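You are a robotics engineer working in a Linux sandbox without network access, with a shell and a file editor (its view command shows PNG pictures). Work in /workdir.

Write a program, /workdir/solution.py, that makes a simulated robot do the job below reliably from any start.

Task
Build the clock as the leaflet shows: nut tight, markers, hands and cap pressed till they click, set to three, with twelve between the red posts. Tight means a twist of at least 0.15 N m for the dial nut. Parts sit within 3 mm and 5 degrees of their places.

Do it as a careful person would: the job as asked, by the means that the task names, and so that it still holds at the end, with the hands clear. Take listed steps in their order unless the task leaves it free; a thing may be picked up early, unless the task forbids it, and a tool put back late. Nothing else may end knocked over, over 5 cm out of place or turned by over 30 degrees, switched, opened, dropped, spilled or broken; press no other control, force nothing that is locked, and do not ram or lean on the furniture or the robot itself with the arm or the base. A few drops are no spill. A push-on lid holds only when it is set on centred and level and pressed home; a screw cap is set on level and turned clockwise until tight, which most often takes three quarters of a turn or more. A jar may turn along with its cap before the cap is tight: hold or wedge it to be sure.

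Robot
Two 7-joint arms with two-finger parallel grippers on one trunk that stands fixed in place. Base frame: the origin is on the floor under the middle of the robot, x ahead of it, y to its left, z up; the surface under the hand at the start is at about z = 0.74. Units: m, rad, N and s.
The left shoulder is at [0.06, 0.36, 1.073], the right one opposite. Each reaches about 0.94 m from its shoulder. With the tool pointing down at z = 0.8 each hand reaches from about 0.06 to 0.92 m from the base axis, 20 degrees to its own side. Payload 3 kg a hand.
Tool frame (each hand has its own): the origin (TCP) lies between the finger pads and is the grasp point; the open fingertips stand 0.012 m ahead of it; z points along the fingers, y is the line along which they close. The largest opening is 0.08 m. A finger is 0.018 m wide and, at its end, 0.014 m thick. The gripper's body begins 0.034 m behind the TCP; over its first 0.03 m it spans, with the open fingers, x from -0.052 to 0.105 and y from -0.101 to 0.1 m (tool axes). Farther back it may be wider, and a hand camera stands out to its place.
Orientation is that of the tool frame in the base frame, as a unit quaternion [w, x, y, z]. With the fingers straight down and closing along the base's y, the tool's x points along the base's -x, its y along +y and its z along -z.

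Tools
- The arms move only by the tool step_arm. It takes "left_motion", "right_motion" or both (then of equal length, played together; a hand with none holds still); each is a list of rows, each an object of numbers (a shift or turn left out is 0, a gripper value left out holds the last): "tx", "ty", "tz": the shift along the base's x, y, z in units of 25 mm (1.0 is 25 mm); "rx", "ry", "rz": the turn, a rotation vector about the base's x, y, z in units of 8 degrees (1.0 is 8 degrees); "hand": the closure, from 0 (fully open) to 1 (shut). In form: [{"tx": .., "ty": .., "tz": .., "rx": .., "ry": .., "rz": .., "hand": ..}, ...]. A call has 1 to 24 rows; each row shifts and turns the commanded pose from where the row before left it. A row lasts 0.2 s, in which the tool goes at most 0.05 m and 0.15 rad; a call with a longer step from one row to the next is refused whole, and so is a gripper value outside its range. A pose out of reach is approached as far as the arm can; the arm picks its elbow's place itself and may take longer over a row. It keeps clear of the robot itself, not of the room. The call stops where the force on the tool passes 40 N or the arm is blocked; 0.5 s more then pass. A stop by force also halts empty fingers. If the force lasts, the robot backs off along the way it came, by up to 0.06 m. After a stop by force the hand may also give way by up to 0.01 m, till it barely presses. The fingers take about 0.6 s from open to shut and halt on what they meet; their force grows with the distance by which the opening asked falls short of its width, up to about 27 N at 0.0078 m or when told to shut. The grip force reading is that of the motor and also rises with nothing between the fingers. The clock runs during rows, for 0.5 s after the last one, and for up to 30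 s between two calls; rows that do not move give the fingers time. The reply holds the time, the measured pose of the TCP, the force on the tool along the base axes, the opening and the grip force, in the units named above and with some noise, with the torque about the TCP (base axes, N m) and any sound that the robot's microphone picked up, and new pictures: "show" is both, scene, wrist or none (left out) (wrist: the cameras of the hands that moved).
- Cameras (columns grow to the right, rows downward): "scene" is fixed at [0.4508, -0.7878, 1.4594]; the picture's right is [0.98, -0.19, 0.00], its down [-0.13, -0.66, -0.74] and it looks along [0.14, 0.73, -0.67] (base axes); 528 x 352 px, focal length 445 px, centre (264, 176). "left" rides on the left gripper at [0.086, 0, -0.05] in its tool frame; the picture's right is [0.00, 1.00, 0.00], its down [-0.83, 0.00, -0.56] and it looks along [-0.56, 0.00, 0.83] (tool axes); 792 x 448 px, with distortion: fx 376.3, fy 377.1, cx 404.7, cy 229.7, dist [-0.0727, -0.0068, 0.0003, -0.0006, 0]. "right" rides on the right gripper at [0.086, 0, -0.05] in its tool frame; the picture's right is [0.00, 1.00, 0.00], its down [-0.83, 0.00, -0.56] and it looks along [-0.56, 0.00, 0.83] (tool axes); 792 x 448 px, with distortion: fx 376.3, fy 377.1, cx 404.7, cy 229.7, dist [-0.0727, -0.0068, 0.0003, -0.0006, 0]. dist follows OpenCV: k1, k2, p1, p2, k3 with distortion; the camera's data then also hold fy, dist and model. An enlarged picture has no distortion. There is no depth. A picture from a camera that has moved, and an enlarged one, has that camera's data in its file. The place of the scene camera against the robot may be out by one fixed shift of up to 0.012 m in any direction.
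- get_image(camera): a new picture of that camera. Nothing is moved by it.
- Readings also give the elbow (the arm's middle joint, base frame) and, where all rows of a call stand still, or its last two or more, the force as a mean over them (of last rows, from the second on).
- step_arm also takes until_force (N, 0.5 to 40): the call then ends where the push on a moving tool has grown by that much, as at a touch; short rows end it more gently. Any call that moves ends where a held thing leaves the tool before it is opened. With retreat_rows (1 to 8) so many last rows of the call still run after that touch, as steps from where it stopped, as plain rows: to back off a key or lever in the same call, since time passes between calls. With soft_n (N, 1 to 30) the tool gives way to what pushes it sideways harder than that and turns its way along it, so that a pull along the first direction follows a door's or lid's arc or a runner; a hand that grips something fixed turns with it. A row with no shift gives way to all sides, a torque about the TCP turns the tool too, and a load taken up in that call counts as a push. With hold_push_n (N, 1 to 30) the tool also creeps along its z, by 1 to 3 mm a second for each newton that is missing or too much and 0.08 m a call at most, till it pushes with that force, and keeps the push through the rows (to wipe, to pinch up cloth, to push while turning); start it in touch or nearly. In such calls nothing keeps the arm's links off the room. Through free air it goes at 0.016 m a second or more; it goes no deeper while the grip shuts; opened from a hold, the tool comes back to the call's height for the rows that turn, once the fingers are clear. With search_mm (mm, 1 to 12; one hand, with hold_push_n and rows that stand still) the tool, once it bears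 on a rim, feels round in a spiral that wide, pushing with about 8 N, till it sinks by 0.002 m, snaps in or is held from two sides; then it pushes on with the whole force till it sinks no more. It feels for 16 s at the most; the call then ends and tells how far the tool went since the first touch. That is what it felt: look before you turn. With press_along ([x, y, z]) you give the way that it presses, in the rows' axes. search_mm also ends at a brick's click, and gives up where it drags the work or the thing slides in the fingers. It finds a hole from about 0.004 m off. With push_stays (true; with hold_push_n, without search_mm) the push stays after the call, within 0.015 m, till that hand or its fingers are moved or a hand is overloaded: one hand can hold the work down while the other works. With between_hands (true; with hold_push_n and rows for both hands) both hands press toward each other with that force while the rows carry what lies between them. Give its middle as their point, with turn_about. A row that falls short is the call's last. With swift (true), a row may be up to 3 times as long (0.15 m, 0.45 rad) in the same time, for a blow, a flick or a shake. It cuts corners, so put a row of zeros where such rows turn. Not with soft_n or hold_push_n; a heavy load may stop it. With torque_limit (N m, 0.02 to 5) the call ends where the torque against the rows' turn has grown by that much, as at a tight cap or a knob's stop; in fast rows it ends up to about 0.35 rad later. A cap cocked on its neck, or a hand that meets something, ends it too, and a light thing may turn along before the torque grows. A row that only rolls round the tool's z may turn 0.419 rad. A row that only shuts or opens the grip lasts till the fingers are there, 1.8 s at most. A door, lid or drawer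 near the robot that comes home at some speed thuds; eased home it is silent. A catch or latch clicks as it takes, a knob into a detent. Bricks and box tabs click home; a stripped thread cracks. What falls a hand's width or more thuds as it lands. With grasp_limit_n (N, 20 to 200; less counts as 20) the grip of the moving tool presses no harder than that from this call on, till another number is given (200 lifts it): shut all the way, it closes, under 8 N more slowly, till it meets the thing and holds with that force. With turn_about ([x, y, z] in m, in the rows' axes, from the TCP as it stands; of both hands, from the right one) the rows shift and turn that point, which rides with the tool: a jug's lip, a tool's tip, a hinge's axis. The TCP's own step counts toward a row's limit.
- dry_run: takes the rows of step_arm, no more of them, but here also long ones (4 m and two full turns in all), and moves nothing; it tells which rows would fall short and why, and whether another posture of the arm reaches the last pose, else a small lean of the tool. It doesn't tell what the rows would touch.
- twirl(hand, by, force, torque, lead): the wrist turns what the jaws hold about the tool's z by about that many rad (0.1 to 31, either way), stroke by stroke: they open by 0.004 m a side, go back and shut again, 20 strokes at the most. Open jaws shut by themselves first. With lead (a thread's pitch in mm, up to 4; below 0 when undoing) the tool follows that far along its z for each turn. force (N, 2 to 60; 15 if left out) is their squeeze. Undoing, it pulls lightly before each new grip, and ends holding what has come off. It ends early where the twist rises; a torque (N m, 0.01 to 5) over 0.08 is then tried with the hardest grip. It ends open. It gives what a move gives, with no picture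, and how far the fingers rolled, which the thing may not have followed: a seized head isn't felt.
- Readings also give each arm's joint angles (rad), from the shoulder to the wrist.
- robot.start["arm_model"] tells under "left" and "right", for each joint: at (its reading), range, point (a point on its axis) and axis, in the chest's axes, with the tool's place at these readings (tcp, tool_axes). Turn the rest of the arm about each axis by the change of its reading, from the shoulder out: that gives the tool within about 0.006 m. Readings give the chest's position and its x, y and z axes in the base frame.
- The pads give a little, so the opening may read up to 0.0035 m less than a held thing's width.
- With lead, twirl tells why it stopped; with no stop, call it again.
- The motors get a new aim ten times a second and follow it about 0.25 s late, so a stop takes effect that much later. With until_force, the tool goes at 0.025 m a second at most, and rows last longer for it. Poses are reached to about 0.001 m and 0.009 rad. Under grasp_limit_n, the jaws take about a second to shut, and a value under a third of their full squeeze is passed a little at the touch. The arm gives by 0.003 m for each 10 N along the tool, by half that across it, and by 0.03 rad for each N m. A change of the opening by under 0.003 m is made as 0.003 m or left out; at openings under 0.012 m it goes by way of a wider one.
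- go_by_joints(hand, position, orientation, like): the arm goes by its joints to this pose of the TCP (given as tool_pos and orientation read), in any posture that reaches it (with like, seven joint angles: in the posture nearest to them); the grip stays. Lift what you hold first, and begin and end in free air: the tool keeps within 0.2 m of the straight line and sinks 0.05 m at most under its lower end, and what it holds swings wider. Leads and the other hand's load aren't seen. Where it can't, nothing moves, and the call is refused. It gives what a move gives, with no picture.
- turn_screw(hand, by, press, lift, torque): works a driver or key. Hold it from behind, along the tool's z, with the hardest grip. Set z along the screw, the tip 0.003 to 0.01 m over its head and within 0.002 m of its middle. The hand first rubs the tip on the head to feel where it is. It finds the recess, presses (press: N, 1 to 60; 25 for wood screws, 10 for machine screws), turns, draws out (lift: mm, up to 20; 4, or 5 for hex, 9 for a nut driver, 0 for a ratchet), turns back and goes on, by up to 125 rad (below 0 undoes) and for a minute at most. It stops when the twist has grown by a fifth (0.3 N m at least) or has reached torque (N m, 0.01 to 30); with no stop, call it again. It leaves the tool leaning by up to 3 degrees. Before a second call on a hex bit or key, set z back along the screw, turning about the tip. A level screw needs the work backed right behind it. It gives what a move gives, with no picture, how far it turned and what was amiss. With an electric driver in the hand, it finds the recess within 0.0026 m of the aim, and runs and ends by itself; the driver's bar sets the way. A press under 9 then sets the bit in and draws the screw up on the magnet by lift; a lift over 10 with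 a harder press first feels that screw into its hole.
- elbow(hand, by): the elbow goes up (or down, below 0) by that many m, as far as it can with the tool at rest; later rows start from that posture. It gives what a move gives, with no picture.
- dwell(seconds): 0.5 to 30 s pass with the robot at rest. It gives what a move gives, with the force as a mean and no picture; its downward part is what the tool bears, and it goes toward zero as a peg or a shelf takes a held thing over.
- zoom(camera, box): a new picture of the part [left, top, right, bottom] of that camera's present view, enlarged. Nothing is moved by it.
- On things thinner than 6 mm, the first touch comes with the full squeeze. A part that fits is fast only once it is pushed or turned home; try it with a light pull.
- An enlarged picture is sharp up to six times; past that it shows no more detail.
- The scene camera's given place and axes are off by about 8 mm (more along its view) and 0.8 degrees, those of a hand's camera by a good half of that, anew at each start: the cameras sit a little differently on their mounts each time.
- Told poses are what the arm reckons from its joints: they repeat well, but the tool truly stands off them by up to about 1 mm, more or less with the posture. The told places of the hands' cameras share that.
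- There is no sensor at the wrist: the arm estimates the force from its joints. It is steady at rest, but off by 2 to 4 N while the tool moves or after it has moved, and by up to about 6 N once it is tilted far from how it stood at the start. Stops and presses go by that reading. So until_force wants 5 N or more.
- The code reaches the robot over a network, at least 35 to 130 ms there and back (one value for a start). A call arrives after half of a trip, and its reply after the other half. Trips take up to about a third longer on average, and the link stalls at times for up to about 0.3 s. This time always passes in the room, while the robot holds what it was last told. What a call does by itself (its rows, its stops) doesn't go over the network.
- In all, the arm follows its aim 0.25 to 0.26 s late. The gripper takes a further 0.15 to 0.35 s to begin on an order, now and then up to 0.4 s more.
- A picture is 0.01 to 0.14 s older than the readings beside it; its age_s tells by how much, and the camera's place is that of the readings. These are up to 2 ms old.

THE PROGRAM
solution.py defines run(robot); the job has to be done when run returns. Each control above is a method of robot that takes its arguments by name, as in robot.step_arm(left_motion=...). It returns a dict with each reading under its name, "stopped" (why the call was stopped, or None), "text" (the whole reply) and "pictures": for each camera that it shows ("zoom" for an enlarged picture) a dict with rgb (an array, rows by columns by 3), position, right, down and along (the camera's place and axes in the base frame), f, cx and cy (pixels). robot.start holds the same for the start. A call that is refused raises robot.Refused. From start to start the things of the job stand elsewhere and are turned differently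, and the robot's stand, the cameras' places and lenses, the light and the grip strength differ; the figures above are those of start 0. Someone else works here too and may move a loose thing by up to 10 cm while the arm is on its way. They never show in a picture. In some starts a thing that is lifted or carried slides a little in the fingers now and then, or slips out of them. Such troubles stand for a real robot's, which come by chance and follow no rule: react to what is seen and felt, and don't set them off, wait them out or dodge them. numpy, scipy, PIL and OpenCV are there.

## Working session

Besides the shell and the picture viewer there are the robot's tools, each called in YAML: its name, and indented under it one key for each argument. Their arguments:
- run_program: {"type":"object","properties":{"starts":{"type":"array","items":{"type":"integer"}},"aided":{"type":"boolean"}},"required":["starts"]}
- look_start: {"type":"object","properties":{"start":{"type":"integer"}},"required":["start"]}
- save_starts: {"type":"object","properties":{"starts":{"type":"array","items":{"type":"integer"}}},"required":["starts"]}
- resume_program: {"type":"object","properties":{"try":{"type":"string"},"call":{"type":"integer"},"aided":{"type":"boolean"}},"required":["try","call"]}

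Start 0 reads:
time: 0.0
left_tool_pos: [0.4409, 0.2834, 1.0344]
left_orientation: [0.0, 0.001, 1.0, 0.0]
left_contact_force: [0.0, 0.0, 0.0]
left_wrist_torque: [0.0, 0.0, 0.0]
left_grip_width: 0.0799
left_grasp_force: 0.1
left_joint angles: [0.091, -0.449, 0.105, 2.625, 0.056, 0.962, 0.154]
left_elbow: [-0.0029, 0.3571, 1.393]
right_tool_pos: [0.596, -0.2365, 1.0966]
right_orientation: [0.0, 0.001, 1.0, -0.001]
right_contact_force: [0.0, 0.0, 0.0]
right_wrist_torque: [0.0, 0.0, 0.0]
right_grip_width: 0.0799
right_grasp_force: 0.0
right_joint angles: [0.145, -0.01, 0.082, 2.016, -0.002, 1.138, 0.229]
right_elbow: [0.137, -0.342, 1.3901]
chest position: [0.0, -0.0001, 1.073]
chest axes: [[1.0, -0.0002, 0.0], [0.0002, 1.0, 0.0], [0.0, 0.0, 1.0]]
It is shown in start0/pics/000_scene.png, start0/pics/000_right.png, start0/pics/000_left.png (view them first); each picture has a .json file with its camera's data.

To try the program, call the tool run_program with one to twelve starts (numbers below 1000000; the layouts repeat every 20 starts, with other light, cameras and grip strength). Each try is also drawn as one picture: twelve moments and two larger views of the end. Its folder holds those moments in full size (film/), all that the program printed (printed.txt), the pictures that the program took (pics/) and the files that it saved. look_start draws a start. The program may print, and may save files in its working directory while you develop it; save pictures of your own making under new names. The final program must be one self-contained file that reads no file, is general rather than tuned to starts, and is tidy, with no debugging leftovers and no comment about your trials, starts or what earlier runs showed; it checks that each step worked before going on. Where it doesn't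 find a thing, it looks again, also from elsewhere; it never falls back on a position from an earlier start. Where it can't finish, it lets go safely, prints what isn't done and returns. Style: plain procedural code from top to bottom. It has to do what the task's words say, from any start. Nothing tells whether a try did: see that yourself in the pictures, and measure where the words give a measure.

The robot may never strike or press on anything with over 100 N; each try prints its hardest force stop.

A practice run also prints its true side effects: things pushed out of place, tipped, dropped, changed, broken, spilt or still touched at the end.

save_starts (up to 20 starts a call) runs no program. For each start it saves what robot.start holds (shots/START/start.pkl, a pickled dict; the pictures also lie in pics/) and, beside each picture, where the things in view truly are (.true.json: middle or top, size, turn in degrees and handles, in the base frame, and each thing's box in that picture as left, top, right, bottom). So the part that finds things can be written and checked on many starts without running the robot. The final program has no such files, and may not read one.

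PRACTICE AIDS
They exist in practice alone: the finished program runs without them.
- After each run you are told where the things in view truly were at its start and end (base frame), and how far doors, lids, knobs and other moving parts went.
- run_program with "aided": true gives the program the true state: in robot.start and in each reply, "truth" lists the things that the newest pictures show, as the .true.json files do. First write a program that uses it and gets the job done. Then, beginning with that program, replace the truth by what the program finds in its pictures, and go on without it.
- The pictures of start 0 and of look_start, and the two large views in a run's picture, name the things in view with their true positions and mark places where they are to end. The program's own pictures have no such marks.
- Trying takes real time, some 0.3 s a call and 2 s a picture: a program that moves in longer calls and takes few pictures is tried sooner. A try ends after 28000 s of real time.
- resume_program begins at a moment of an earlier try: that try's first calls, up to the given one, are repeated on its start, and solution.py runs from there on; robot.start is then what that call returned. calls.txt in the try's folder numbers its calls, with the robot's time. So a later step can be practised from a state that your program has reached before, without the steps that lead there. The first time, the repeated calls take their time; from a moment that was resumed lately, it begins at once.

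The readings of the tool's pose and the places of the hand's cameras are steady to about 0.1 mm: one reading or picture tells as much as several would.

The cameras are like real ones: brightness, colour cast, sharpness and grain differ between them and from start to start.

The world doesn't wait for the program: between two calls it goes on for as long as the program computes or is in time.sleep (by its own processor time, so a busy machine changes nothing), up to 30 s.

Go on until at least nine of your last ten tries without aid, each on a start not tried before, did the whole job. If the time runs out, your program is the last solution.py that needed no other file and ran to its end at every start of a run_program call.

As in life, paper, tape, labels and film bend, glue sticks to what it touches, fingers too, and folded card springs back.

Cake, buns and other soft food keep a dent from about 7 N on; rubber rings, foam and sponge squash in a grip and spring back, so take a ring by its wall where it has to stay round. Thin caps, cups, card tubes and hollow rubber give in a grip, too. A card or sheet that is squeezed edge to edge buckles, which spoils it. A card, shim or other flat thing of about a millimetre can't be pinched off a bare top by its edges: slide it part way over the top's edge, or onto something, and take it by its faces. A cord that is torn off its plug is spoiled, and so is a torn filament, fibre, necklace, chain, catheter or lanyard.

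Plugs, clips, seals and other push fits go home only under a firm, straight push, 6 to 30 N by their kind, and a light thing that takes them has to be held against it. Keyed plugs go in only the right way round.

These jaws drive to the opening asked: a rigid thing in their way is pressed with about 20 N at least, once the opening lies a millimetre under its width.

```bash
cd /workdir; ls -laR . | head -50; for f in start0/pics/*.json; do echo $f; cat $f; echo; done
```

```text
.:
total 16
drwxr-xr-x  4 agent agent 4096 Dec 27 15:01 .
drwxr-xr-x 22 root  root  4096 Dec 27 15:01 ..
drwxr-xr-x  2 agent agent 4096 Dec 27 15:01 pics
drwxr-xr-x  3 agent agent 4096 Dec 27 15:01 start0

./pics:
total 8
drwxr-xr-x 2 agent agent 4096 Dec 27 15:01 .
drwxr-xr-x 4 agent agent 4096 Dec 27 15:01 ..

./start0:
total 12
drwxr-xr-x 3 agent agent 4096 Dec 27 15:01 .
drwxr-xr-x 4 agent agent 4096 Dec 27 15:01 ..
drwxr-xr-x 2 agent agent 4096 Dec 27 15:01 pics

./start0/pics:
total 1304
drwxr-xr-x 2 agent agent   4096 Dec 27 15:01 .
drwxr-xr-x 3 agent agent   4096 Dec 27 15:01 ..
-rw-r--r-- 1 agent agent    274 Jan  1  1970 000_left.json
-rw-r--r-- 1 agent agent 427315 Jan  1  1970 000_left.png
-rw-r--r-- 1 agent agent    276 Jan  1  1970 000_right.json
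-rw-r--r-- 1 agent agent 586748 Jan  1  1970 000_right.png
-rw-r--r-- 1 agent agent    199 Jan  1  1970 000_scene.json
-rw-r--r-- 1 agent agent 290903 Jan  1  1970 000_scene.png
start0/pics/000_left.json
{"position": [0.355, 0.2844, 1.0856], "right": [0.0024, 1.0, -0.0011], "down": [0.8258, -0.0013, 0.564], "along": [0.564, -0.0023, -0.8258], "f": 376.3, "cx": 404.7, "cy": 229.7, "fy": 377.1, "dist": [-0.0727, -0.0068, 0.0003, -0.0006, 0], "model": "radial", "age_s": 0.033}
start0/pics/000_right.json
{"position": [0.5096, -0.2369, 1.147], "right": [0.0023, 1.0, -0.0037], "down": [0.8259, 0.0002, 0.5639], "along": [0.5639, -0.0044, -0.8259], "f": 376.3, "cx": 404.7, "cy": 229.7, "fy": 377.1, "dist": [-0.0727, -0.0068, 0.0003, -0.0006, 0], "model": "radial", "age_s": 0.038}
start0/pics/000_scene.json
{"position": [0.4508, -0.7878, 1.4594], "right": [0.9824, -0.1868, 0.0], "down": [-0.1259, -0.6624, -0.7385], "along": [0.1379, 0.7255, -0.6742], "f": 445.1, "cx": 264.0, "cy": 176.0, "age_s": 0.032}
```

View /workdir/start0/pics/000_scene.png

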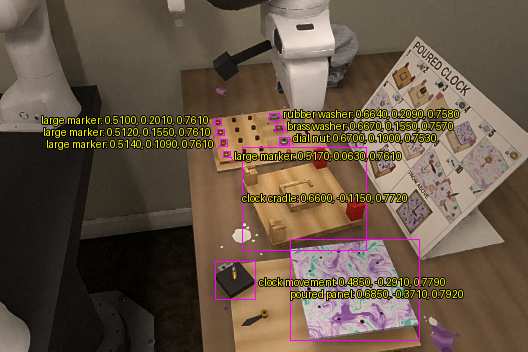

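View /workdir/start0/pics/000_right.png

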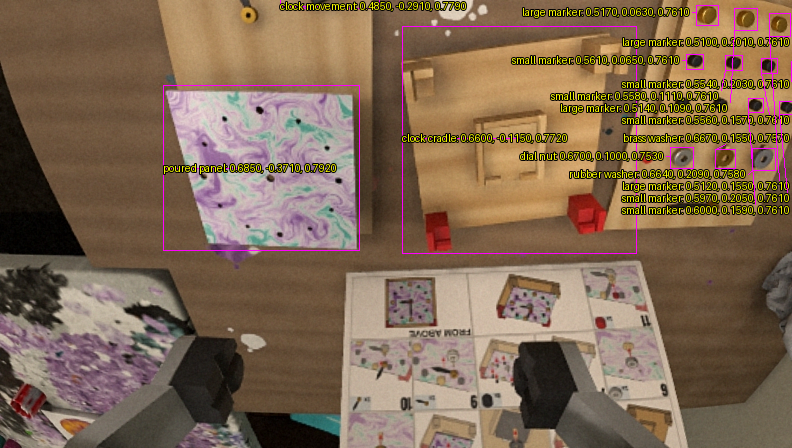

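View /workdir/start0/pics/000_left.png

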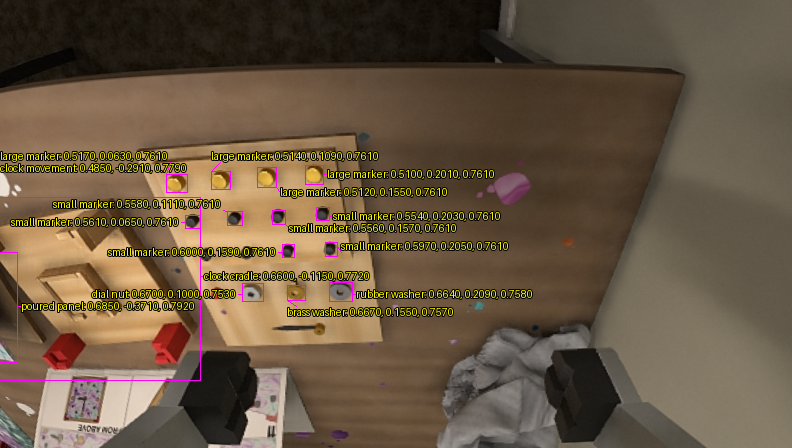

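save_starts:
  starts: [0,1,2,3,4,5,6,7,8,9,10,11,12,13,14,15,16,17,18,19]

```text
shots/0: start.pkl, pics/000_scene.true.json, pics/000_right.true.json, pics/000_left.true.json
shots/1: start.pkl, pics/000_scene.true.json, pics/000_right.true.json, pics/000_left.true.json
shots/2: start.pkl, pics/000_scene.true.json, pics/000_right.true.json, pics/000_left.true.json
shots/3: start.pkl, pics/000_scene.true.json, pics/000_right.true.json, pics/000_left.true.json
shots/4: start.pkl, pics/000_scene.true.json, pics/000_right.true.json, pics/000_left.true.json
shots/5: start.pkl, pics/000_scene.true.json, pics/000_right.true.json, pics/000_left.true.json
shots/6: start.pkl, pics/000_scene.true.json, pics/000_right.true.json, pics/000_left.true.json
shots/7: start.pkl, pics/000_scene.true.json, pics/000_right.true.json, pics/000_left.true.json
shots/8: start.pkl, pics/000_scene.true.json, pics/000_right.true.json, pics/000_left.true.json
shots/9: start.pkl, pics/000_scene.true.json, pics/000_right.true.json, pics/000_left.true.json
shots/10: start.pkl, pics/000_scene.true.json, pics/000_right.true.json, pics/000_left.true.json
shots/11: start.pkl, pics/000_scene.true.json, pics/000_right.true.json, pics/000_left.true.json
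shots/12: start.pkl, pics/000_scene.true.json, pics/000_right.true.json, pics/000_left.true.json
shots/13: start.pkl, pics/000_scene.true.json, pics/000_right.true.json, pics/000_left.true.json
shots/14: start.pkl, pics/000_scene.true.json, pics/000_right.true.json, pics/000_left.true.json
shots/15: start.pkl, pics/000_scene.true.json, pics/000_right.true.json, pics/000_left.true.json
shots/16: start.pkl, pics/000_scene.true.json, pics/000_right.true.json, pics/000_left.true.json
shots/17: start.pkl, pics/000_scene.true.json, pics/000_right.true.json, pics/000_left.true.json
shots/18: start.pkl, pics/000_scene.true.json, pics/000_right.true.json, pics/000_left.true.json
shots/19: start.pkl, pics/000_scene.true.json, pics/000_right.true.json, pics/000_left.true.json
```

```bash
cd /workdir; ls -R shots | head -40; nproc; free -g; python3 -c "import cv2, scipy, numpy, sys; print(cv2.__version__, scipy.__version__, numpy.__version__, sys.version)"; pip list 2>/dev/null
```

```text
shots:
0
1
10
11
12
13
14
15
16
17
18
19
2
3
4
5
6
7
8
9

shots/0:
pics
start.pkl

shots/0/pics:
000_left.json
000_left.png
000_left.true.json
000_right.json
000_right.png
000_right.true.json
000_scene.json
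000_scene.png
000_scene.true.json

shots/1:
pics
start.pkl
2
               total        used        free      shared  buff/cache   available
Mem:               3           0           3           0           0           3
Swap:              0           0           0
4.12.0 1.16.1 2.3.5 3.13.15 (main, Aug  5 2026, 12:25:43) [GCC 15.3.0]
```

```bash
cd /workdir; cat shots/0/pics/000_scene.true.json; echo; cat shots/0/pics/000_right.true.json; echo; cat shots/0/pics/000_left.true.json; python3 -c "
import pickle
s=pickle.load(open('shots/0/start.pkl','rb'))
for k,v in s.items():
    if k!='pictures': print(k, v)
for k,v in s['pictures'].items(): print(k, {a:(b if a!='rgb' else b.shape) for a,b in v.items()})
"
```

```text
{"time_s": 0.0, "things": [{"name": "clock cradle", "centre": [0.66, -0.115, 0.772], "size": [0.206, 0.206, 0.063], "yaw": -81.0, "tilt": 0, "foot_top_z": [0.74, 0.803], "box": [242, 147, 366, 250]}, {"name": "clock movement", "centre": [0.485, -0.291, 0.779], "size": [0.055, 0.074, 0.06], "yaw": 26.0, "tilt": 0, "foot_top_z": [0.749, 0.809], "box": [215, 261, 255, 299]}, {"name": "rubber washer", "centre": [0.664, 0.209, 0.758], "size": [0.026, 0.026, 0.004], "yaw": -87.0, "tilt": 0, "foot_top_z": [0.756, 0.76], "box": [269, 113, 279, 120]}, {"name": "poured panel", "centre": [0.685, -0.371, 0.792], "size": [0.18, 0.18, 0.006], "yaw": -92.0, "tilt": 0, "foot_top_z": [0.789, 0.795], "box": [290, 239, 419, 340]}, {"name": "brass washer", "centre": [0.667, 0.155, 0.757], "size": [0.022, 0.022, 0.002], "yaw": -87.0, "tilt": 0, "foot_top_z": [0.756, 0.758], "box": [275, 125, 283, 131]}, {"name": "dial nut", "centre": [0.67, 0.1, 0.753], "size": [0.023, 0.022, 0.009], "yaw": -87.0, "tilt": 0, "foot_top_z": [0.749, 0.758], "box": [279, 137, 289, 145]}, {"name":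 "large marker", "centre": [0.51, 0.201, 0.761], "size": [0.016, 0.016, 0.014], "yaw": -87.0, "tilt": 0, "foot_top_z": [0.753, 0.768], "box": [215, 119, 221, 125]}, {"name": "small marker", "centre": [0.554, 0.203, 0.761], "size": [0.012, 0.012, 0.014], "yaw": -87.0, "tilt": 0, "foot_top_z": [0.753, 0.768]}, {"name": "small marker", "centre": [0.556, 0.157, 0.761], "size": [0.012, 0.012, 0.014], "yaw": -87.0, "tilt": 0, "foot_top_z": [0.753, 0.768]}, {"name": "large marker", "centre": [0.512, 0.155, 0.761], "size": [0.016, 0.016, 0.014], "yaw": -87.0, "tilt": 0, "foot_top_z": [0.753, 0.768], "box": [217, 129, 224, 135]}, {"name": "small marker", "centre": [0.558, 0.111, 0.761], "size": [0.012, 0.012, 0.014], "yaw": -87.0, "tilt": 0, "foot_top_z": [0.753, 0.768]}, {"name": "small marker", "centre": [0.561, 0.065, 0.761], "size": [0.012, 0.012, 0.014], "yaw": -87.0, "tilt": 0, "foot_top_z": [0.753, 0.768]}, {"name": "large marker", "centre": [0.514, 0.109, 0.761], "size": [0.016, 0.016, 0.014], "yaw": -87.0, "tilt": 0, "foot_top_z": [0.753, 0.768], "box": [220, 139, 227, 146]}, {"name": "small marker", "centre": [0.597, 0.205, 0.761], "size": [0.012, 0.012, 0.014], "yaw": -87.0, "tilt": 0, "foot_top_z": [0.753, 0.768]}, {"name": "small marker", "centre": [0.6, 0.159, 0.761], "size": [0.012, 0.012, 0.014], "yaw": -87.0, "tilt": 0, "foot_top_z": [0.753, 0.768]}, {"name": "large marker", "centre": [0.517, 0.063, 0.761], "size": [0.016, 0.016, 0.014], "yaw": -87.0, "tilt": 0, "foot_top_z": [0.753, 0.768], "box": [223, 151, 230, 157]}]}
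{"time_s": 0.0, "things": [{"name": "clock cradle", "centre": [0.66, -0.115, 0.772], "size": [0.206, 0.206, 0.063], "yaw": -81.0, "tilt": 0, "foot_top_z": [0.74, 0.803], "box": [402, 26, 636, 253]}, {"name": "clock movement", "centre": [0.485, -0.291, 0.779], "size": [0.055, 0.074, 0.06], "yaw": 26.0, "tilt": 0, "foot_top_z": [0.749, 0.809], "box": [280, -87, 379, 8]}, {"name": "rubber washer", "centre": [0.664, 0.209, 0.758], "size": [0.026, 0.026, 0.004], "yaw": -87.0, "tilt": 0, "foot_top_z": [0.756, 0.76], "box": [752, 148, 775, 170]}, {"name": "poured panel", "centre": [0.685, -0.371, 0.792], "size": [0.18, 0.18, 0.006], "yaw": -92.0, "tilt": 0, "foot_top_z": [0.789, 0.795], "box": [163, 85, 359, 250]}, {"name": "brass washer", "centre": [0.667, 0.155, 0.757], "size": [0.022, 0.022, 0.002], "yaw": -87.0, "tilt": 0, "foot_top_z": [0.756, 0.758], "box": [715, 149, 735, 168]}, {"name": "dial nut", "centre": [0.67, 0.1, 0.753], "size": [0.023, 0.022, 0.009], "yaw": -87.0, "tilt": 0, "foot_top_z": [0.749, 0.758], "box": [670, 147, 693, 168]}, {"name": "large marker", "centre": [0.51, 0.201, 0.761], "size": [0.016, 0.016, 0.014], "yaw": -87.0, "tilt": 0, "foot_top_z": [0.753, 0.768], "box": [797, 21, 816, 43]}, {"name": "small marker", "centre": [0.554, 0.203, 0.761], "size": [0.012, 0.012, 0.014], "yaw": -87.0, "tilt": 0, "foot_top_z": [0.753, 0.768], "box": [791, 61, 806, 78]}, {"name": "small marker", "centre": [0.556, 0.157, 0.761], "size": [0.012, 0.012, 0.014], "yaw": -87.0, "tilt": 0, "foot_top_z": [0.753, 0.768], "box": [761, 58, 777, 73]}, {"name": "large marker", "centre": [0.512, 0.155, 0.761], "size": [0.016, 0.016, 0.014], "yaw": -87.0, "tilt": 0, "foot_top_z": [0.753, 0.768], "box": [769, 13, 790, 36]}, {"name": "small marker", "centre": [0.558, 0.111, 0.761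], "size": [0.012, 0.012, 0.014], "yaw": -87.0, "tilt": 0, "foot_top_z": [0.753, 0.768], "box": [725, 55, 742, 70]}, {"name": "small marker", "centre": [0.561, 0.065, 0.761], "size": [0.012, 0.012, 0.014], "yaw": -87.0, "tilt": 0, "foot_top_z": [0.753, 0.768], "box": [686, 54, 703, 69]}, {"name": "large marker", "centre": [0.514, 0.109, 0.761], "size": [0.016, 0.016, 0.014], "yaw": -87.0, "tilt": 0, "foot_top_z": [0.753, 0.768], "box": [734, 8, 757, 30]}, {"name": "small marker", "centre": [0.597, 0.205, 0.761], "size": [0.012, 0.012, 0.014], "yaw": -87.0, "tilt": 0, "foot_top_z": [0.753, 0.768], "box": [779, 101, 795, 114]}, {"name": "small marker", "centre": [0.6, 0.159, 0.761], "size": [0.012, 0.012, 0.014], "yaw": -87.0, "tilt": 0, "foot_top_z": [0.753, 0.768], "box": [748, 98, 763, 112]}, {"name": "large marker", "centre": [0.517, 0.063, 0.761], "size": [0.016, 0.016, 0.014], "yaw": -87.0, "tilt": 0, "foot_top_z": [0.753, 0.768], "box": [696, 5, 718, 25]}]}
{"time_s": 0.0, "things": [{"name": "clock cradle", "centre": [0.66, -0.115, 0.772], "size": [0.206, 0.206, 0.063], "yaw": -81.0, "tilt": 0, "foot_top_z": [0.74, 0.803], "box": [-42, 197, 200, 380]}, {"name": "clock movement", "centre": [0.485, -0.291, 0.779], "size": [0.055, 0.074, 0.06], "yaw": 26.0, "tilt": 0, "foot_top_z": [0.749, 0.809], "box": [-57, 139, -49, 207]}, {"name": "rubber washer", "centre": [0.664, 0.209, 0.758], "size": [0.026, 0.026, 0.004], "yaw": -87.0, "tilt": 0, "foot_top_z": [0.756, 0.76], "box": [329, 282, 352, 301]}, {"name": "poured panel", "centre": [0.685, -0.371, 0.792], "size": [0.18, 0.18, 0.006], "yaw": -92.0, "tilt": 0, "foot_top_z": [0.789, 0.795], "box": [-49, 252, 17, 362]}, {"name": "brass washer", "centre": [0.667, 0.155, 0.757], "size": [0.022, 0.022, 0.002], "yaw": -87.0,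 "tilt": 0, "foot_top_z": [0.756, 0.758], "box": [287, 285, 305, 300]}, {"name": "dial nut", "centre": [0.67, 0.1, 0.753], "size": [0.023, 0.022, 0.009], "yaw": -87.0, "tilt": 0, "foot_top_z": [0.749, 0.758], "box": [242, 283, 263, 301]}, {"name": "large marker", "centre": [0.51, 0.201, 0.761], "size": [0.016, 0.016, 0.014], "yaw": -87.0, "tilt": 0, "foot_top_z": [0.753, 0.768], "box": [305, 165, 323, 184]}, {"name": "small marker", "centre": [0.554, 0.203, 0.761], "size": [0.012, 0.012, 0.014], "yaw": -87.0, "tilt": 0, "foot_top_z": [0.753, 0.768], "box": [316, 207, 329, 220]}, {"name": "small marker", "centre": [0.556, 0.157, 0.761], "size": [0.012, 0.012, 0.014], "yaw": -87.0, "tilt": 0, "foot_top_z": [0.753, 0.768], "box": [272, 210, 285, 224]}, {"name": "large marker", "centre": [0.512, 0.155, 0.761], "size": [0.016, 0.016, 0.014], "yaw": -87.0, "tilt": 0, "foot_top_z": [0.753, 0.768], "box": [257, 167, 276, 187]}, {"name": "small marker", "centre": [0.558, 0.111, 0.761], "size": [0.012, 0.012, 0.014], "yaw": -87.0, "tilt": 0, "foot_top_z": [0.753, 0.768], "box": [227, 211, 242, 225]}, {"name": "small marker", "centre": [0.561, 0.065, 0.761], "size": [0.012, 0.012, 0.014], "yaw": -87.0, "tilt": 0, "foot_top_z": [0.753, 0.768], "box": [185, 215, 200, 228]}, {"name": "large marker", "centre": [0.514, 0.109, 0.761], "size": [0.016, 0.016, 0.014], "yaw": -87.0, "tilt": 0, "foot_top_z": [0.753, 0.768], "box": [211, 171, 230, 189]}, {"name": "small marker", "centre": [0.597, 0.205, 0.761], "size": [0.012, 0.012, 0.014], "yaw": -87.0, "tilt": 0, "foot_top_z": [0.753, 0.768], "box": [325, 242, 337, 256]}, {"name": "small marker", "centre": [0.6, 0.159, 0.761], "size": [0.012, 0.012, 0.014], "yaw": -87.0, "tilt": 0, "foot_top_z": [0.753, 0.768], "box": [282, 244, 294, 257]},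 {"name": "large marker", "centre": [0.517, 0.063, 0.761], "size": [0.016, 0.016, 0.014], "yaw": -87.0, "tilt": 0, "foot_top_z": [0.753, 0.768], "box": [166, 174, 187, 192]}]}stopped None
text time: 0.0
left_tool_pos: [0.4409, 0.2834, 1.0344]
left_orientation: [0.0, 0.001, 1.0, 0.0]
left_contact_force: [0.0, 0.0, 0.0]
left_wrist_torque: [0.0, 0.0, 0.0]
left_grip_width: 0.0799
left_grasp_force: 0.1
left_joint angles: [0.091, -0.449, 0.105, 2.625, 0.056, 0.962, 0.154]
left_elbow: [-0.0029, 0.3571, 1.393]
right_tool_pos: [0.596, -0.2365, 1.0966]
right_orientation: [0.0, 0.001, 1.0, -0.001]
right_contact_force: [0.0, 0.0, 0.0]
right_wrist_torque: [0.0, 0.0, 0.0]
right_grip_width: 0.0799
right_grasp_force: 0.0
right_joint angles: [0.145, -0.01, 0.082, 2.016, -0.002, 1.138, 0.229]
right_elbow: [0.137, -0.342, 1.3901]
chest position: [0.0, -0.0001, 1.073]
chest axes: [[1.0, -0.0002, 0.0], [0.0002, 1.0, 0.0], [0.0, 0.0, 1.0]]
time 0.0
left_tool_pos [0.4409, 0.2834, 1.0344]
left_orientation [0.0, 0.001, 1.0, 0.0]
left_contact_force [0.0, 0.0, 0.0]
left_wrist_torque [0.0, 0.0, 0.0]
left_grip_width 0.0799
left_grasp_force 0.1
left_joint angles [0.091, -0.449, 0.105, 2.625, 0.056, 0.962, 0.154]
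left_elbow [-0.0029, 0.3571, 1.393]
right_tool_pos [0.596, -0.2365, 1.0966]
right_orientation [0.0, 0.001, 1.0, -0.001]
right_contact_force [0.0, 0.0, 0.0]
right_wrist_torque [0.0, 0.0, 0.0]
right_grip_width 0.0799
right_grasp_force 0.0
right_joint angles [0.145, -0.01, 0.082, 2.016, -0.002, 1.138, 0.229]
right_elbow [0.137, -0.342, 1.3901]
chest position [0.0, -0.0001, 1.073]
chest axes [[1.0, -0.0002, 0.0], [0.0002, 1.0, 0.0], [0.0, 0.0, 1.0]]
arm_model {'left': {'at': [0.09163, -0.44768, 0.10437, 2.62585, 0.05498, 0.96133, 0.15324], 'range': [[-2.86234, 2.86234], [-1.72788, 1.72788], [-2.86234, 2.86234], [0.10472, 3.03687], [-2.86234, 2.86234], [-0.57596, 3.12414], [-3.64774, 2.07694]], 'point': [[0.06, 0.36, 0.0], [0.06, 0.36, 0.0], [-0.0762, 0.3725, 0.2849], [-0.0033, 0.3572, 0.3204], [0.3538, 0.2971, 0.1684], [0.3538, 0.2971, 0.1684], [0.4408, 0.2835, 0.0614]], 'axis': [[0.0, 0.0, -1.0], [0.0914, 0.9958, 0.0], [0.4311, -0.0396, -0.9015], [0.1845, 0.9818, 0.0451], [-0.8106, 0.126, 0.5718], [0.1536, 0.9881, 0.0], [-0.0007, 0.0001, 1.0]], 'slides': [False, False, False, False, False, False, False], 'tcp': [0.4409, 0.2835, -0.0386], 'tool_axes': [[-1.0, 0.0011, -0.0007], [0.0011, 1.0, -0.0001], [0.0007, -0.0001, -1.0]]}, 'right': {'at': [0.14451, -0.01134, 0.0829, 2.01498, -0.0014, 1.13743, 0.22916], 'range': [[-2.86234, 2.86234], [-1.72788, 1.72788], [-2.86234, 2.86234], [0.10472, 3.03687], [-2.86234, 2.86234], [-0.57596, 3.12414], [-3.64774, 2.07694]], 'point': [[0.06, -0.36, 0.0], [0.06, -0.36, 0.0], [0.0565, -0.3605, 0.316], [0.1368, -0.3419, 0.3169], [0.5102, -0.2556, 0.2307], [0.5102, -0.2556, 0.2307], [0.596, -0.2359, 0.1237]], 'axis': [[0.0, 0.0, 1.0], [-0.144, 0.9896, 0.0], [-0.0112, -0.0016, 0.9999], [-0.2254, 0.9743, -0.0009], [0.8845, 0.2043, -0.4196], [-0.226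, 0.9741, -0.0023], [0.0008, -0.0021, -1.0]], 'slides': [False, False, False, False, False, False, False], 'tcp': [0.5961, -0.2362, 0.0237], 'tool_axes': [[-1.0, 0.0011, -0.0008], [0.0011, 1.0, -0.0021], [0.0008, -0.0021, -1.0]]}}
scene {'position': array([ 0.4508, -0.7878,  1.4594]), 'right': array([ 0.9824, -0.1868,  0.    ]), 'down': array([-0.1259, -0.6624, -0.7385]), 'along': array([ 0.1379,  0.7255, -0.6742]), 'f': 445.1, 'cx': 264.0, 'cy': 176.0, 'age_s': 0.032, 'rgb': (352, 528, 3)}
right {'position': array([ 0.5096, -0.2369,  1.147 ]), 'right': array([ 0.0023,  1.    , -0.0037]), 'down': array([8.259e-01, 2.000e-04, 5.639e-01]), 'along': array([ 0.5639, -0.0044, -0.8259]), 'f': 376.3, 'cx': 404.7, 'cy': 229.7, 'fy': 377.1, 'dist': array([-0.0727, -0.0068,  0.0003, -0.0006,  0.    ]), 'model': 'radial', 'age_s': 0.038, 'rgb': (448, 792, 3)}
left {'position': array([0.355 , 0.2844, 1.0856]), 'right': array([ 0.0024,  1.    , -0.0011]), 'down': array([ 0.8258, -0.0013,  0.564 ]), 'along': array([ 0.564 , -0.0023, -0.8258]), 'f': 376.3, 'cx': 404.7, 'cy': 229.7, 'fy': 377.1, 'dist': array([-0.0727, -0.0068,  0.0003, -0.0006,  0.    ]), 'model': 'radial', 'age_s': 0.033, 'rgb': (448, 792, 3)}
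```

```bash
cd /workdir; mkdir -p tmp; python3 -c "
from PIL import Image
for c,(w,h),n in (('scene',(528,352),4),):
    im=Image.new('RGB',(w*4,h*5))
    for i in range(20):
        im.paste(Image.open(f'shots/{i}/pics/000_{c}.png'),((i%4)*w,(i//4)*h))
    im.save(f'tmp/all_{c}.png')
"
```

```text
(no output)
```

View /workdir/tmp/all_scene.png

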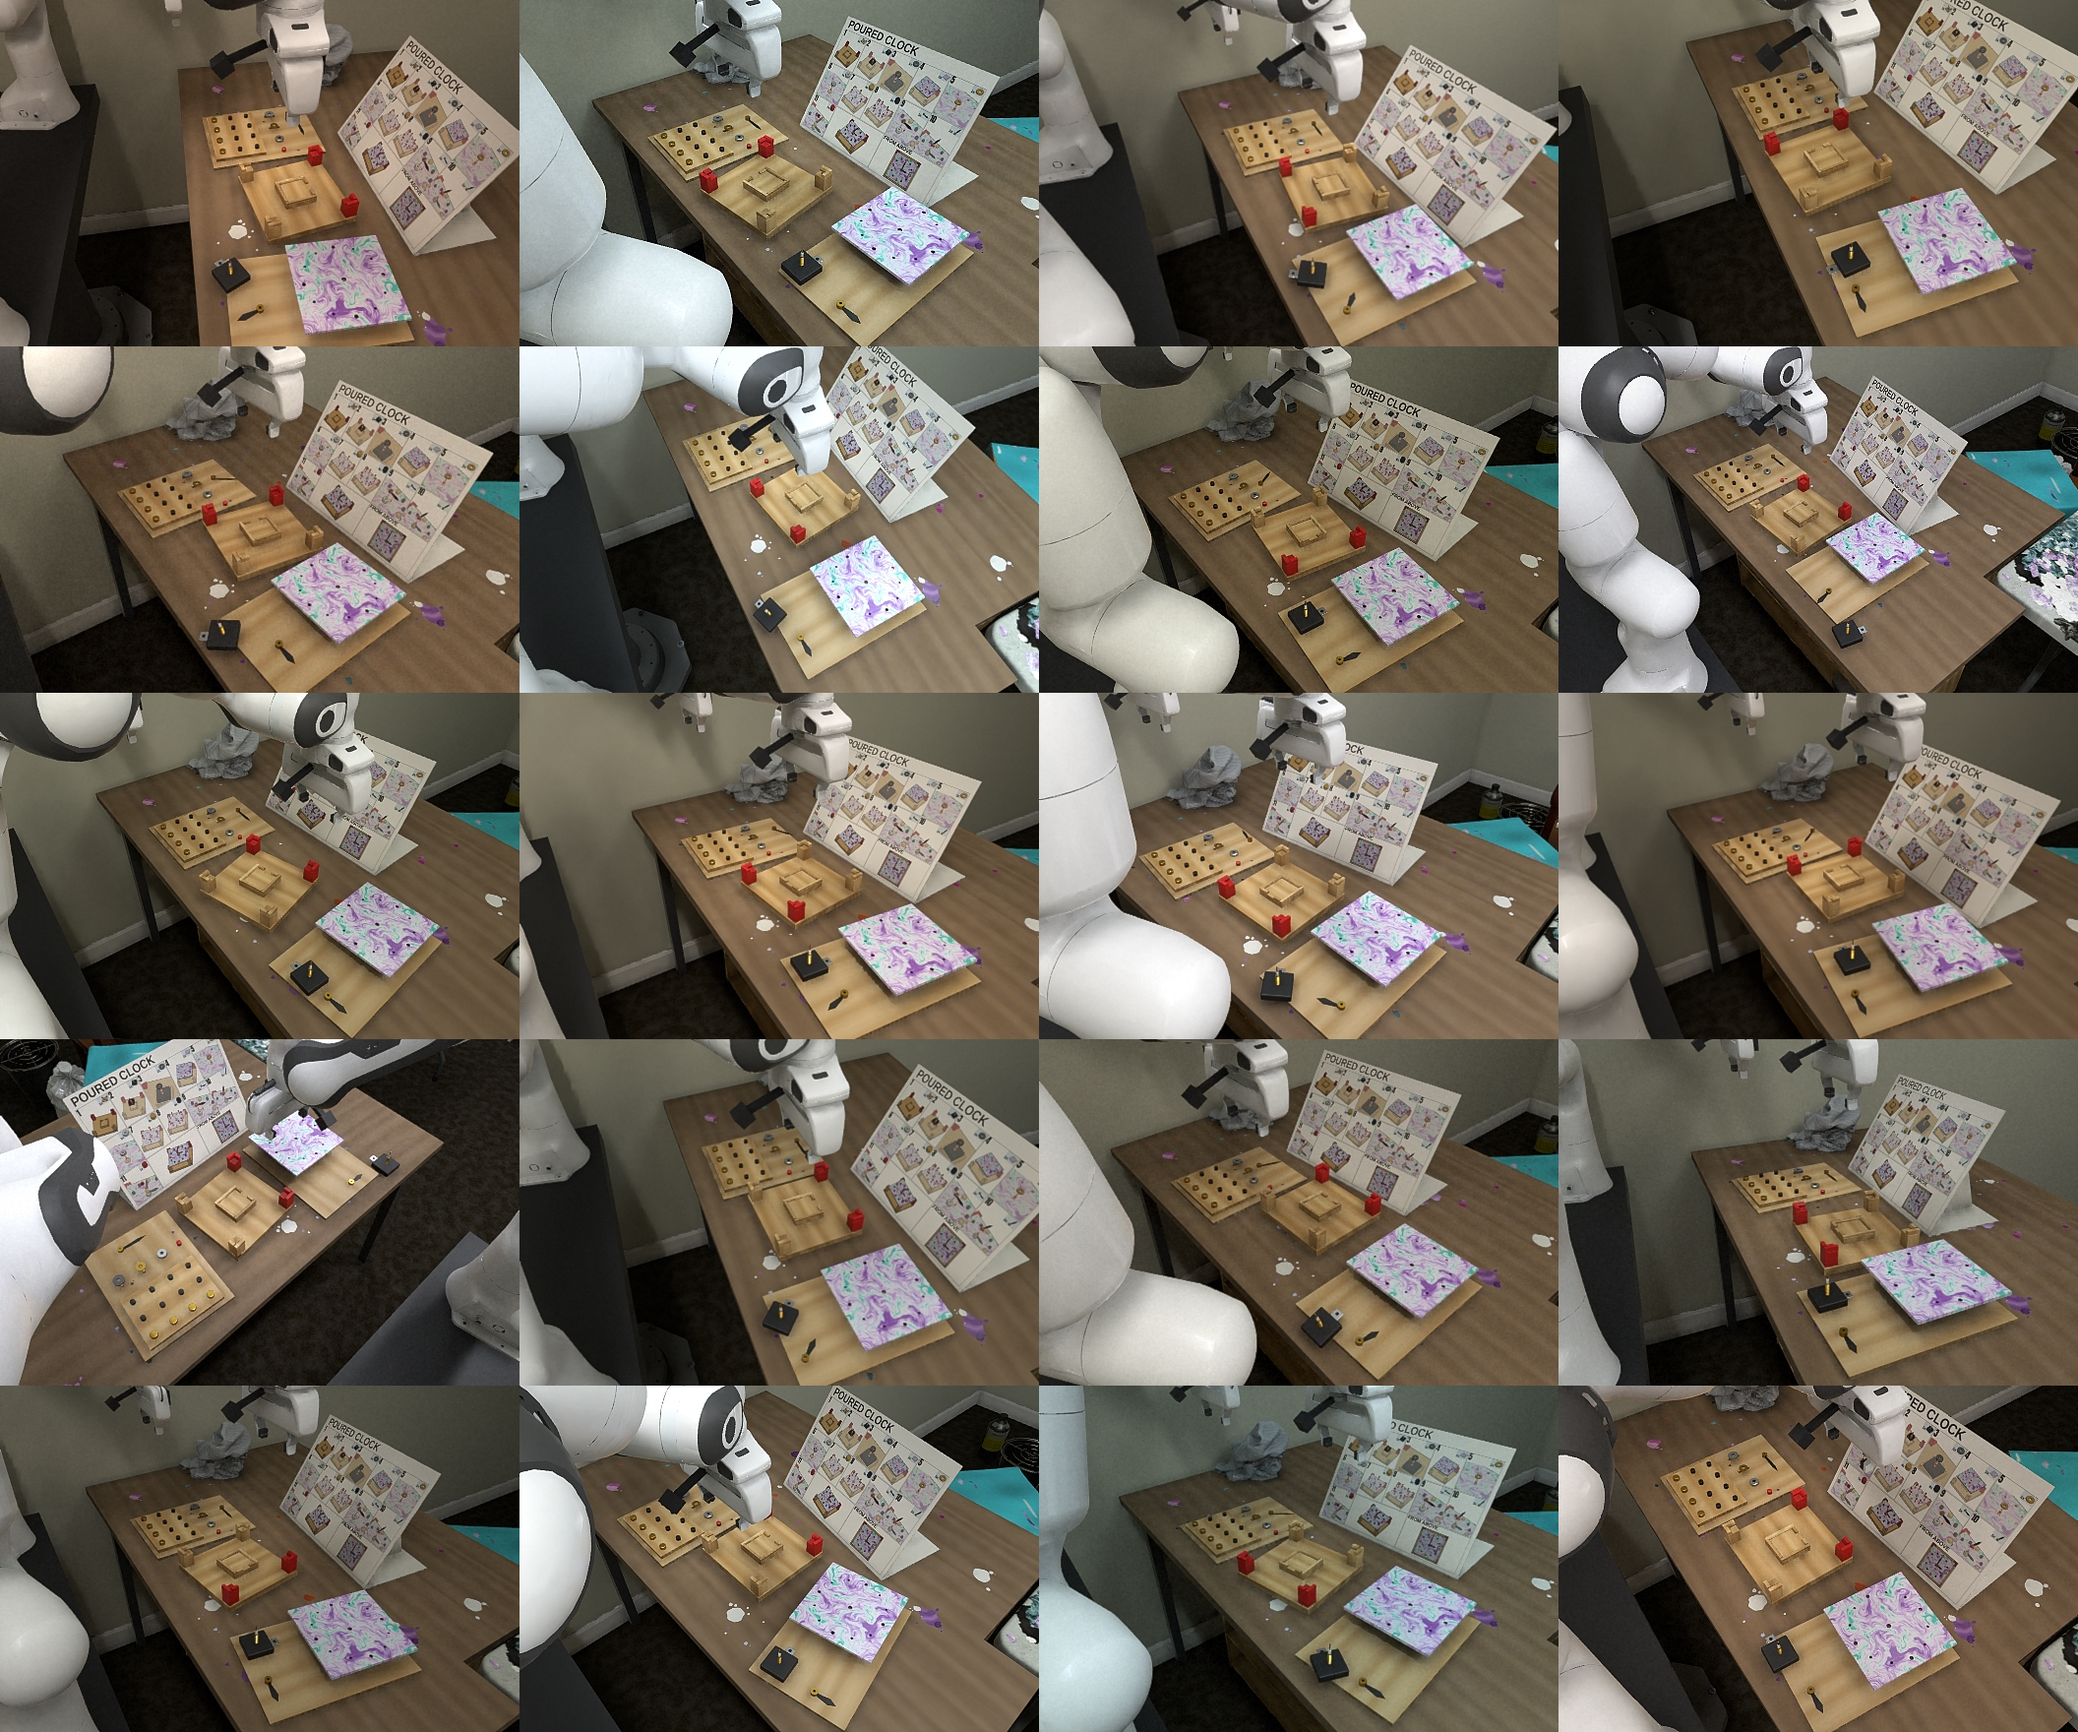

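```bash
cd /workdir; python3 -c "
import json,pickle
names=set()
for i in range(20):
    T={}
    for c in ('scene','left','right'):
        for t in json.load(open(f'shots/{i}/pics/000_{c}.true.json'))['things']:
            T[(t['name'],tuple(t['centre']))]=t
    s=pickle.load(open(f'shots/{i}/start.pkl','rb'))
    print(i,'L',s['left_tool_pos'],s['left_orientation'],'R',s['right_tool_pos'],s['right_orientation'], s['chest position'])
    for (n,c),t in T.items():
        names.add(n)
        if 'marker' not in n and 'washer' not in n: print('   ',n,c,t['yaw'],t['size'],t['foot_top_z'])
print(names)
"
```

```text
0 L [0.4409, 0.2834, 1.0344] [0.0, 0.001, 1.0, 0.0] R [0.596, -0.2365, 1.0966] [0.0, 0.001, 1.0, -0.001] [0.0, -0.0001, 1.073]
    clock cradle (0.66, -0.115, 0.772) -81.0 [0.206, 0.206, 0.063] [0.74, 0.803]
    clock movement (0.485, -0.291, 0.779) 26.0 [0.055, 0.074, 0.06] [0.749, 0.809]
    poured panel (0.685, -0.371, 0.792) -92.0 [0.18, 0.18, 0.006] [0.789, 0.795]
    dial nut (0.67, 0.1, 0.753) -87.0 [0.023, 0.022, 0.009] [0.749, 0.758]
1 L [0.5548, 0.3901, 1.0602] [0.002, 0.0, 1.0, -0.002] R [0.4066, -0.0535, 1.0611] [0.0, 0.0, 1.0, 0.0] [0.0001, 0.0002, 1.0731]
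    clock cradle (0.484, -0.016, 0.772) 10.0 [0.206, 0.206, 0.063] [0.74, 0.803]
    clock movement (0.414, -0.238, 0.779) -87.0 [0.055, 0.074, 0.06] [0.749, 0.809]
    poured panel (0.586, -0.303, 0.792) -86.0 [0.18, 0.18, 0.006] [0.789, 0.795]
    dial nut (0.547, 0.191, 0.753) -91.0 [0.023, 0.022, 0.009] [0.749, 0.758]
2 L [0.4914, 0.3753, 1.0048] [0.0, 0.0, 1.0, 0.0] R [0.5137, -0.1346, 1.0827] [0.0, 0.0, 1.0, 0.0] [0.0, 0.0001, 1.073]
    clock cradle (0.593, -0.065, 0.772) 83.0 [0.206, 0.206, 0.063] [0.74, 0.803]
    clock movement (0.432, -0.261, 0.779) 56.0 [0.055, 0.074, 0.06] [0.749, 0.809]
    poured panel (0.63, -0.315, 0.792) -90.0 [0.18, 0.18, 0.006] [0.789, 0.795]
    dial nut (0.613, 0.143, 0.753) -93.0 [0.023, 0.022, 0.009] [0.749, 0.758]
3 L [0.5661, 0.3633, 1.0461] [0.0, 0.001, 1.0, 0.0] R [0.5917, -0.1708, 1.0591] [0.0, 0.002, 1.0, 0.0] [-0.0001, -0.0001, 1.0729]
    clock cradle (0.636, -0.062, 0.772) 4.0 [0.206, 0.206, 0.063] [0.74, 0.803]
    clock movement (0.566, -0.305, 0.779) 93.0 [0.055, 0.074, 0.06] [0.749, 0.809]
    poured panel (0.739, -0.351, 0.792) -95.0 [0.18, 0.18, 0.006] [0.789, 0.795]
    dial nut (0.714, 0.152, 0.753) -89.0 [0.023, 0.022, 0.009] [0.749, 0.758]
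4 L [0.4663, 0.3783, 1.0583] [0.001, -0.001, 1.0, -0.001] R [0.6451, -0.0326, 1.0647] [0.001, -0.001, 1.0, 0.0] [-0.0001, -0.0, 1.0731]
    clock cradle (0.678, -0.002, 0.772) -9.0 [0.206, 0.206, 0.063] [0.74, 0.803]
    clock movement (0.453, -0.184, 0.776) 49.0 [0.055, 0.074, 0.06] [0.737, 0.815]
    poured panel (0.685, -0.246, 0.792) -88.0 [0.18, 0.18, 0.006] [0.789, 0.795]
    dial nut (0.66, 0.205, 0.753) -90.0 [0.023, 0.022, 0.009] [0.749, 0.758]
5 L [0.4606, 0.3155, 1.0641] [0.0, 0.0, 1.0, 0.0] R [0.5847, -0.1576, 1.0643] [0.0, 0.0, 1.0, 0.0] [0.0, 0.0001, 1.0729]
    clock cradle (0.682, -0.064, 0.772) 100.0 [0.206, 0.206, 0.063] [0.74, 0.803]
    clock movement (0.457, -0.304, 0.777) 18.0 [0.055, 0.074, 0.06] [0.739, 0.816]
    poured panel (0.682, -0.353, 0.792) -87.0 [0.18, 0.18, 0.006] [0.789, 0.795]
    dial nut (0.654, 0.152, 0.753) -89.0 [0.023, 0.022, 0.009] [0.749, 0.758]
6 L [0.5777, 0.333, 1.0662] [0.0, 0.0, 1.0, 0.0] R [0.5186, -0.1048, 1.0744] [0.0, 0.002, 1.0, 0.0] [0.0002, 0.0002, 1.073]
    clock cradle (0.517, -0.105, 0.772) 169.0 [0.206, 0.206, 0.063] [0.74, 0.803]
    clock movement (0.373, -0.294, 0.779) -98.0 [0.055, 0.074, 0.06] [0.749, 0.809]
    poured panel (0.523, -0.375, 0.792) -98.0 [0.18, 0.18, 0.006] [0.789, 0.795]
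    dial nut (0.51, 0.105, 0.753) -90.0 [0.023, 0.022, 0.009] [0.749, 0.758]
7 L [0.5025, 0.2644, 1.0907] [0.0, 0.0, 1.0, 0.0] R [0.5225, -0.1721, 1.0639] [0.001, -0.001, 1.0, 0.0] [0.0, -0.0001, 1.073]
    clock cradle (0.57, -0.125, 0.772) -85.0 [0.206, 0.206, 0.063] [0.74, 0.803]
    clock movement (0.432, -0.5, 0.77) -105.0 [0.055, 0.074, 0.06] [0.74, 0.8]
    poured panel (0.632, -0.362, 0.792) -91.0 [0.18, 0.18, 0.006] [0.789, 0.795]
    dial nut (0.616, 0.118, 0.753) 17.0 [0.023, 0.022, 0.009] [0.749, 0.758]
8 L [0.4788, 0.2925, 1.0224] [0.0, 0.001, 1.0, 0.0] R [0.6576, -0.2344, 1.0098] [0.0, 0.0, 1.0, 0.0] [0.0001, 0.0002, 1.073]
    clock cradle (0.593, -0.129, 0.772) -72.0 [0.206, 0.206, 0.063] [0.74, 0.803]
    clock movement (0.516, -0.388, 0.779) 1.0 [0.055, 0.074, 0.06] [0.749, 0.809]
    poured panel (0.695, -0.4, 0.792) -83.0 [0.18, 0.18, 0.006] [0.789, 0.795]
    dial nut (0.648, 0.094, 0.753) 11.0 [0.023, 0.022, 0.009] [0.749, 0.758]
9 L [0.5975, 0.3434, 1.0444] [0.0, -0.001, 1.0, 0.0] R [0.6107, -0.1851, 1.0488] [0.001, 0.001, 1.0, 0.001] [-0.0, 0.0, 1.073]
    clock cradle (0.652, -0.119, 0.772) 98.0 [0.206, 0.206, 0.063] [0.74, 0.803]
    clock movement (0.535, -0.345, 0.779) -95.0 [0.055, 0.074, 0.06] [0.749, 0.809]
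    poured panel (0.689, -0.42, 0.792) -95.0 [0.18, 0.18, 0.006] [0.789, 0.795]
    dial nut (0.665, 0.099, 0.753) -93.0 [0.023, 0.022, 0.009] [0.749, 0.758]
10 L [0.5108, 0.3296, 1.0529] [-0.001, 0.0, 1.0, 0.0] R [0.5578, -0.125, 1.0486] [0.0, 0.0, 1.0, 0.0] [-0.0001, -0.0001, 1.0729]
    clock cradle (0.512, -0.119, 0.772) 91.0 [0.206, 0.206, 0.063] [0.74, 0.803]
    clock movement (0.336, -0.294, 0.779) -50.0 [0.055, 0.074, 0.06] [0.749, 0.809]
    poured panel (0.532, -0.365, 0.792) -92.0 [0.18, 0.18, 0.006] [0.789, 0.795]
    dial nut (0.544, 0.098, 0.753) 121.0 [0.023, 0.022, 0.009] [0.749, 0.758]
11 L [0.5518, 0.2693, 1.0494] [0.0, 0.001, 1.0, 0.0] R [0.6439, -0.1652, 1.0616] [0.001, 0.0, 1.0, 0.0] [-0.0, -0.0001, 1.073]
    clock cradle (0.619, -0.106, 0.772) -2.0 [0.206, 0.206, 0.063] [0.74, 0.803]
    clock movement (0.489, -0.32, 0.779) -10.0 [0.055, 0.074, 0.06] [0.749, 0.809]
    poured panel (0.629, -0.403, 0.792) -100.0 [0.18, 0.18, 0.006] [0.789, 0.795]
    dial nut (0.603, 0.096, 0.753) -88.0 [0.023, 0.022, 0.009] [0.749, 0.758]
12 L [0.5804, 0.2492, 1.0196] [-0.001, 0.0, 1.0, 0.0] R [0.5443, -0.2315, 0.9979] [0.0, 0.0, 1.0, 0.0] [-0.0, -0.0001, 1.073]
    clock cradle (0.592, -0.118, 0.772) -174.0 [0.206, 0.206, 0.063] [0.74, 0.803]
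    clock movement (0.438, -0.507, 0.77) -91.0 [0.055, 0.074, 0.06] [0.74, 0.8]
    poured panel (0.63, -0.365, 0.792) -90.0 [0.18, 0.18, 0.006] [0.789, 0.795]
    dial nut (0.608, 0.091, 0.753) -94.0 [0.023, 0.022, 0.009] [0.749, 0.758]
13 L [0.5507, 0.3094, 1.0673] [0.0, 0.0, 1.0, 0.0] R [0.5224, -0.1983, 1.0739] [0.0, 0.001, 1.0, 0.0] [0.0, -0.0, 1.073]
    clock cradle (0.586, -0.086, 0.772) -89.0 [0.206, 0.206, 0.063] [0.74, 0.803]
    clock movement (0.442, -0.317, 0.779) -46.0 [0.055, 0.074, 0.06] [0.749, 0.809]
    poured panel (0.63, -0.365, 0.792) -90.0 [0.18, 0.18, 0.006] [0.789, 0.795]
    dial nut (0.625, 0.101, 0.753) 153.0 [0.023, 0.022, 0.009] [0.749, 0.758]
14 L [0.5068, 0.2966, 1.0864] [0.0, 0.0, 1.0, 0.0] R [0.4076, -0.0501, 1.059] [0.0, 0.0, 1.0, 0.0] [0.0002, 0.0001, 1.073]
    clock cradle (0.593, -0.047, 0.772) -89.0 [0.206, 0.206, 0.063] [0.74, 0.803]
    clock movement (0.373, -0.304, 0.78) -90.0 [0.055, 0.074, 0.06] [0.74, 0.821]
    poured panel (0.584, -0.327, 0.792) -89.0 [0.18, 0.18, 0.006] [0.789, 0.795]
    dial nut (0.546, 0.164, 0.753) 83.0 [0.023, 0.022, 0.009] [0.749, 0.758]
15 L [0.4837, 0.2543, 1.0379] [0.0, 0.0, 1.0, 0.0] R [0.5697, -0.1658, 1.0545] [0.0, 0.001, 1.0, 0.001] [-0.0, 0.0001, 1.0733]
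    clock cradle (0.603, -0.171, 0.772) 88.0 [0.206, 0.206, 0.063] [0.74, 0.803]
    clock movement (0.477, -0.346, 0.779) -90.0 [0.055, 0.074, 0.06] [0.749, 0.809]
    poured panel (0.638, -0.405, 0.792) -90.0 [0.18, 0.18, 0.006] [0.789, 0.795]
    dial nut (0.63, 0.103, 0.753) -86.0 [0.023, 0.022, 0.009] [0.749, 0.758]
16 L [0.4834, 0.317, 1.0029] [0.0, 0.001, 1.0, 0.0] R [0.5776, -0.1269, 1.0897] [-0.001, 0.0, 1.0, 0.0] [0.0002, 0.0001, 1.073]
    clock cradle (0.523, -0.06, 0.772) -171.0 [0.206, 0.206, 0.063] [0.74, 0.803]
    clock movement (0.442, -0.298, 0.779) -100.0 [0.055, 0.074, 0.06] [0.749, 0.809]
    poured panel (0.59, -0.385, 0.792) -100.0 [0.18, 0.18, 0.006] [0.789, 0.795]
    dial nut (0.56, 0.155, 0.753) -90.0 [0.023, 0.022, 0.009] [0.749, 0.758]
17 L [0.491, 0.3812, 0.9946] [-0.001, -0.001, 1.0, -0.001] R [0.4806, -0.0679, 1.026] [0.0, 0.001, 1.0, 0.0] [0.0, 0.0, 1.073]
    clock cradle (0.627, 0.01, 0.772) -89.0 [0.206, 0.206, 0.063] [0.74, 0.803]
    clock movement (0.462, -0.238, 0.779) -77.0 [0.055, 0.074, 0.06] [0.749, 0.809]
    poured panel (0.632, -0.259, 0.792) -77.0 [0.18, 0.18, 0.006] [0.789, 0.795]
    dial nut (0.61, 0.205, 0.753) -90.0 [0.023, 0.022, 0.009] [0.749, 0.758]
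18 L [0.5911, 0.3006, 1.0143] [0.0, 0.0, 1.0, 0.0] R [0.6402, -0.1234, 1.0416] [0.0, 0.0, 1.0, 0.0] [0.0001, 0.0, 1.073]
    clock cradle (0.572, -0.077, 0.772) 103.0 [0.206, 0.206, 0.063] [0.74, 0.803]
    clock movement (0.439, -0.326, 0.779) -21.0 [0.055, 0.074, 0.06] [0.749, 0.809]
    poured panel (0.632, -0.341, 0.792) -81.0 [0.18, 0.18, 0.006] [0.789, 0.795]
    dial nut (0.62, 0.138, 0.753) -91.0 [0.023, 0.022, 0.009] [0.749, 0.758]
19 L [0.5187, 0.2942, 1.0802] [0.0, 0.0, 1.0, 0.0] R [0.5767, -0.1917, 1.06] [0.0, 0.0, 1.0, 0.0] [-0.0, 0.0, 1.0731]
    clock cradle (0.49, -0.11, 0.772) -90.0 [0.206, 0.206, 0.063] [0.74, 0.803]
    clock movement (0.345, -0.303, 0.779) -4.0 [0.055, 0.074, 0.06] [0.749, 0.809]
    poured panel (0.534, -0.396, 0.792) -96.0 [0.18, 0.18, 0.006] [0.789, 0.795]
    dial nut (0.532, 0.108, 0.753) -91.0 [0.023, 0.022, 0.009] [0.749, 0.758]
{'rubber washer', 'poured panel', 'dial nut', 'clock movement', 'clock cradle', 'large marker', 'small marker', 'brass washer'}
```

```bash
cd /workdir; cat > solution.py <<'EOF'
import numpy as np
from PIL import Image
def run(robot):
    print(robot.start.get('truth'))
    for i,box in enumerate([[330,30,528,260],[350,30,450,130],[400,80,500,180],[340,110,440,210],[420,120,528,220],[200,100,330,180],[230,140,370,250],[205,250,300,345]]):
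        r=robot.zoom(camera='scene',box=box)
        print({k:(v if k!='rgb' else v.shape) for k,v in r['pictures']['zoom'].items()})
    r=robot.zoom(camera='right',box=[340,260,680,448])
    print({k:(v if k!='rgb' else v.shape) for k,v in r['pictures']['zoom'].items()})
    print(r['text'])
EOF
```

```text
(no output)
```

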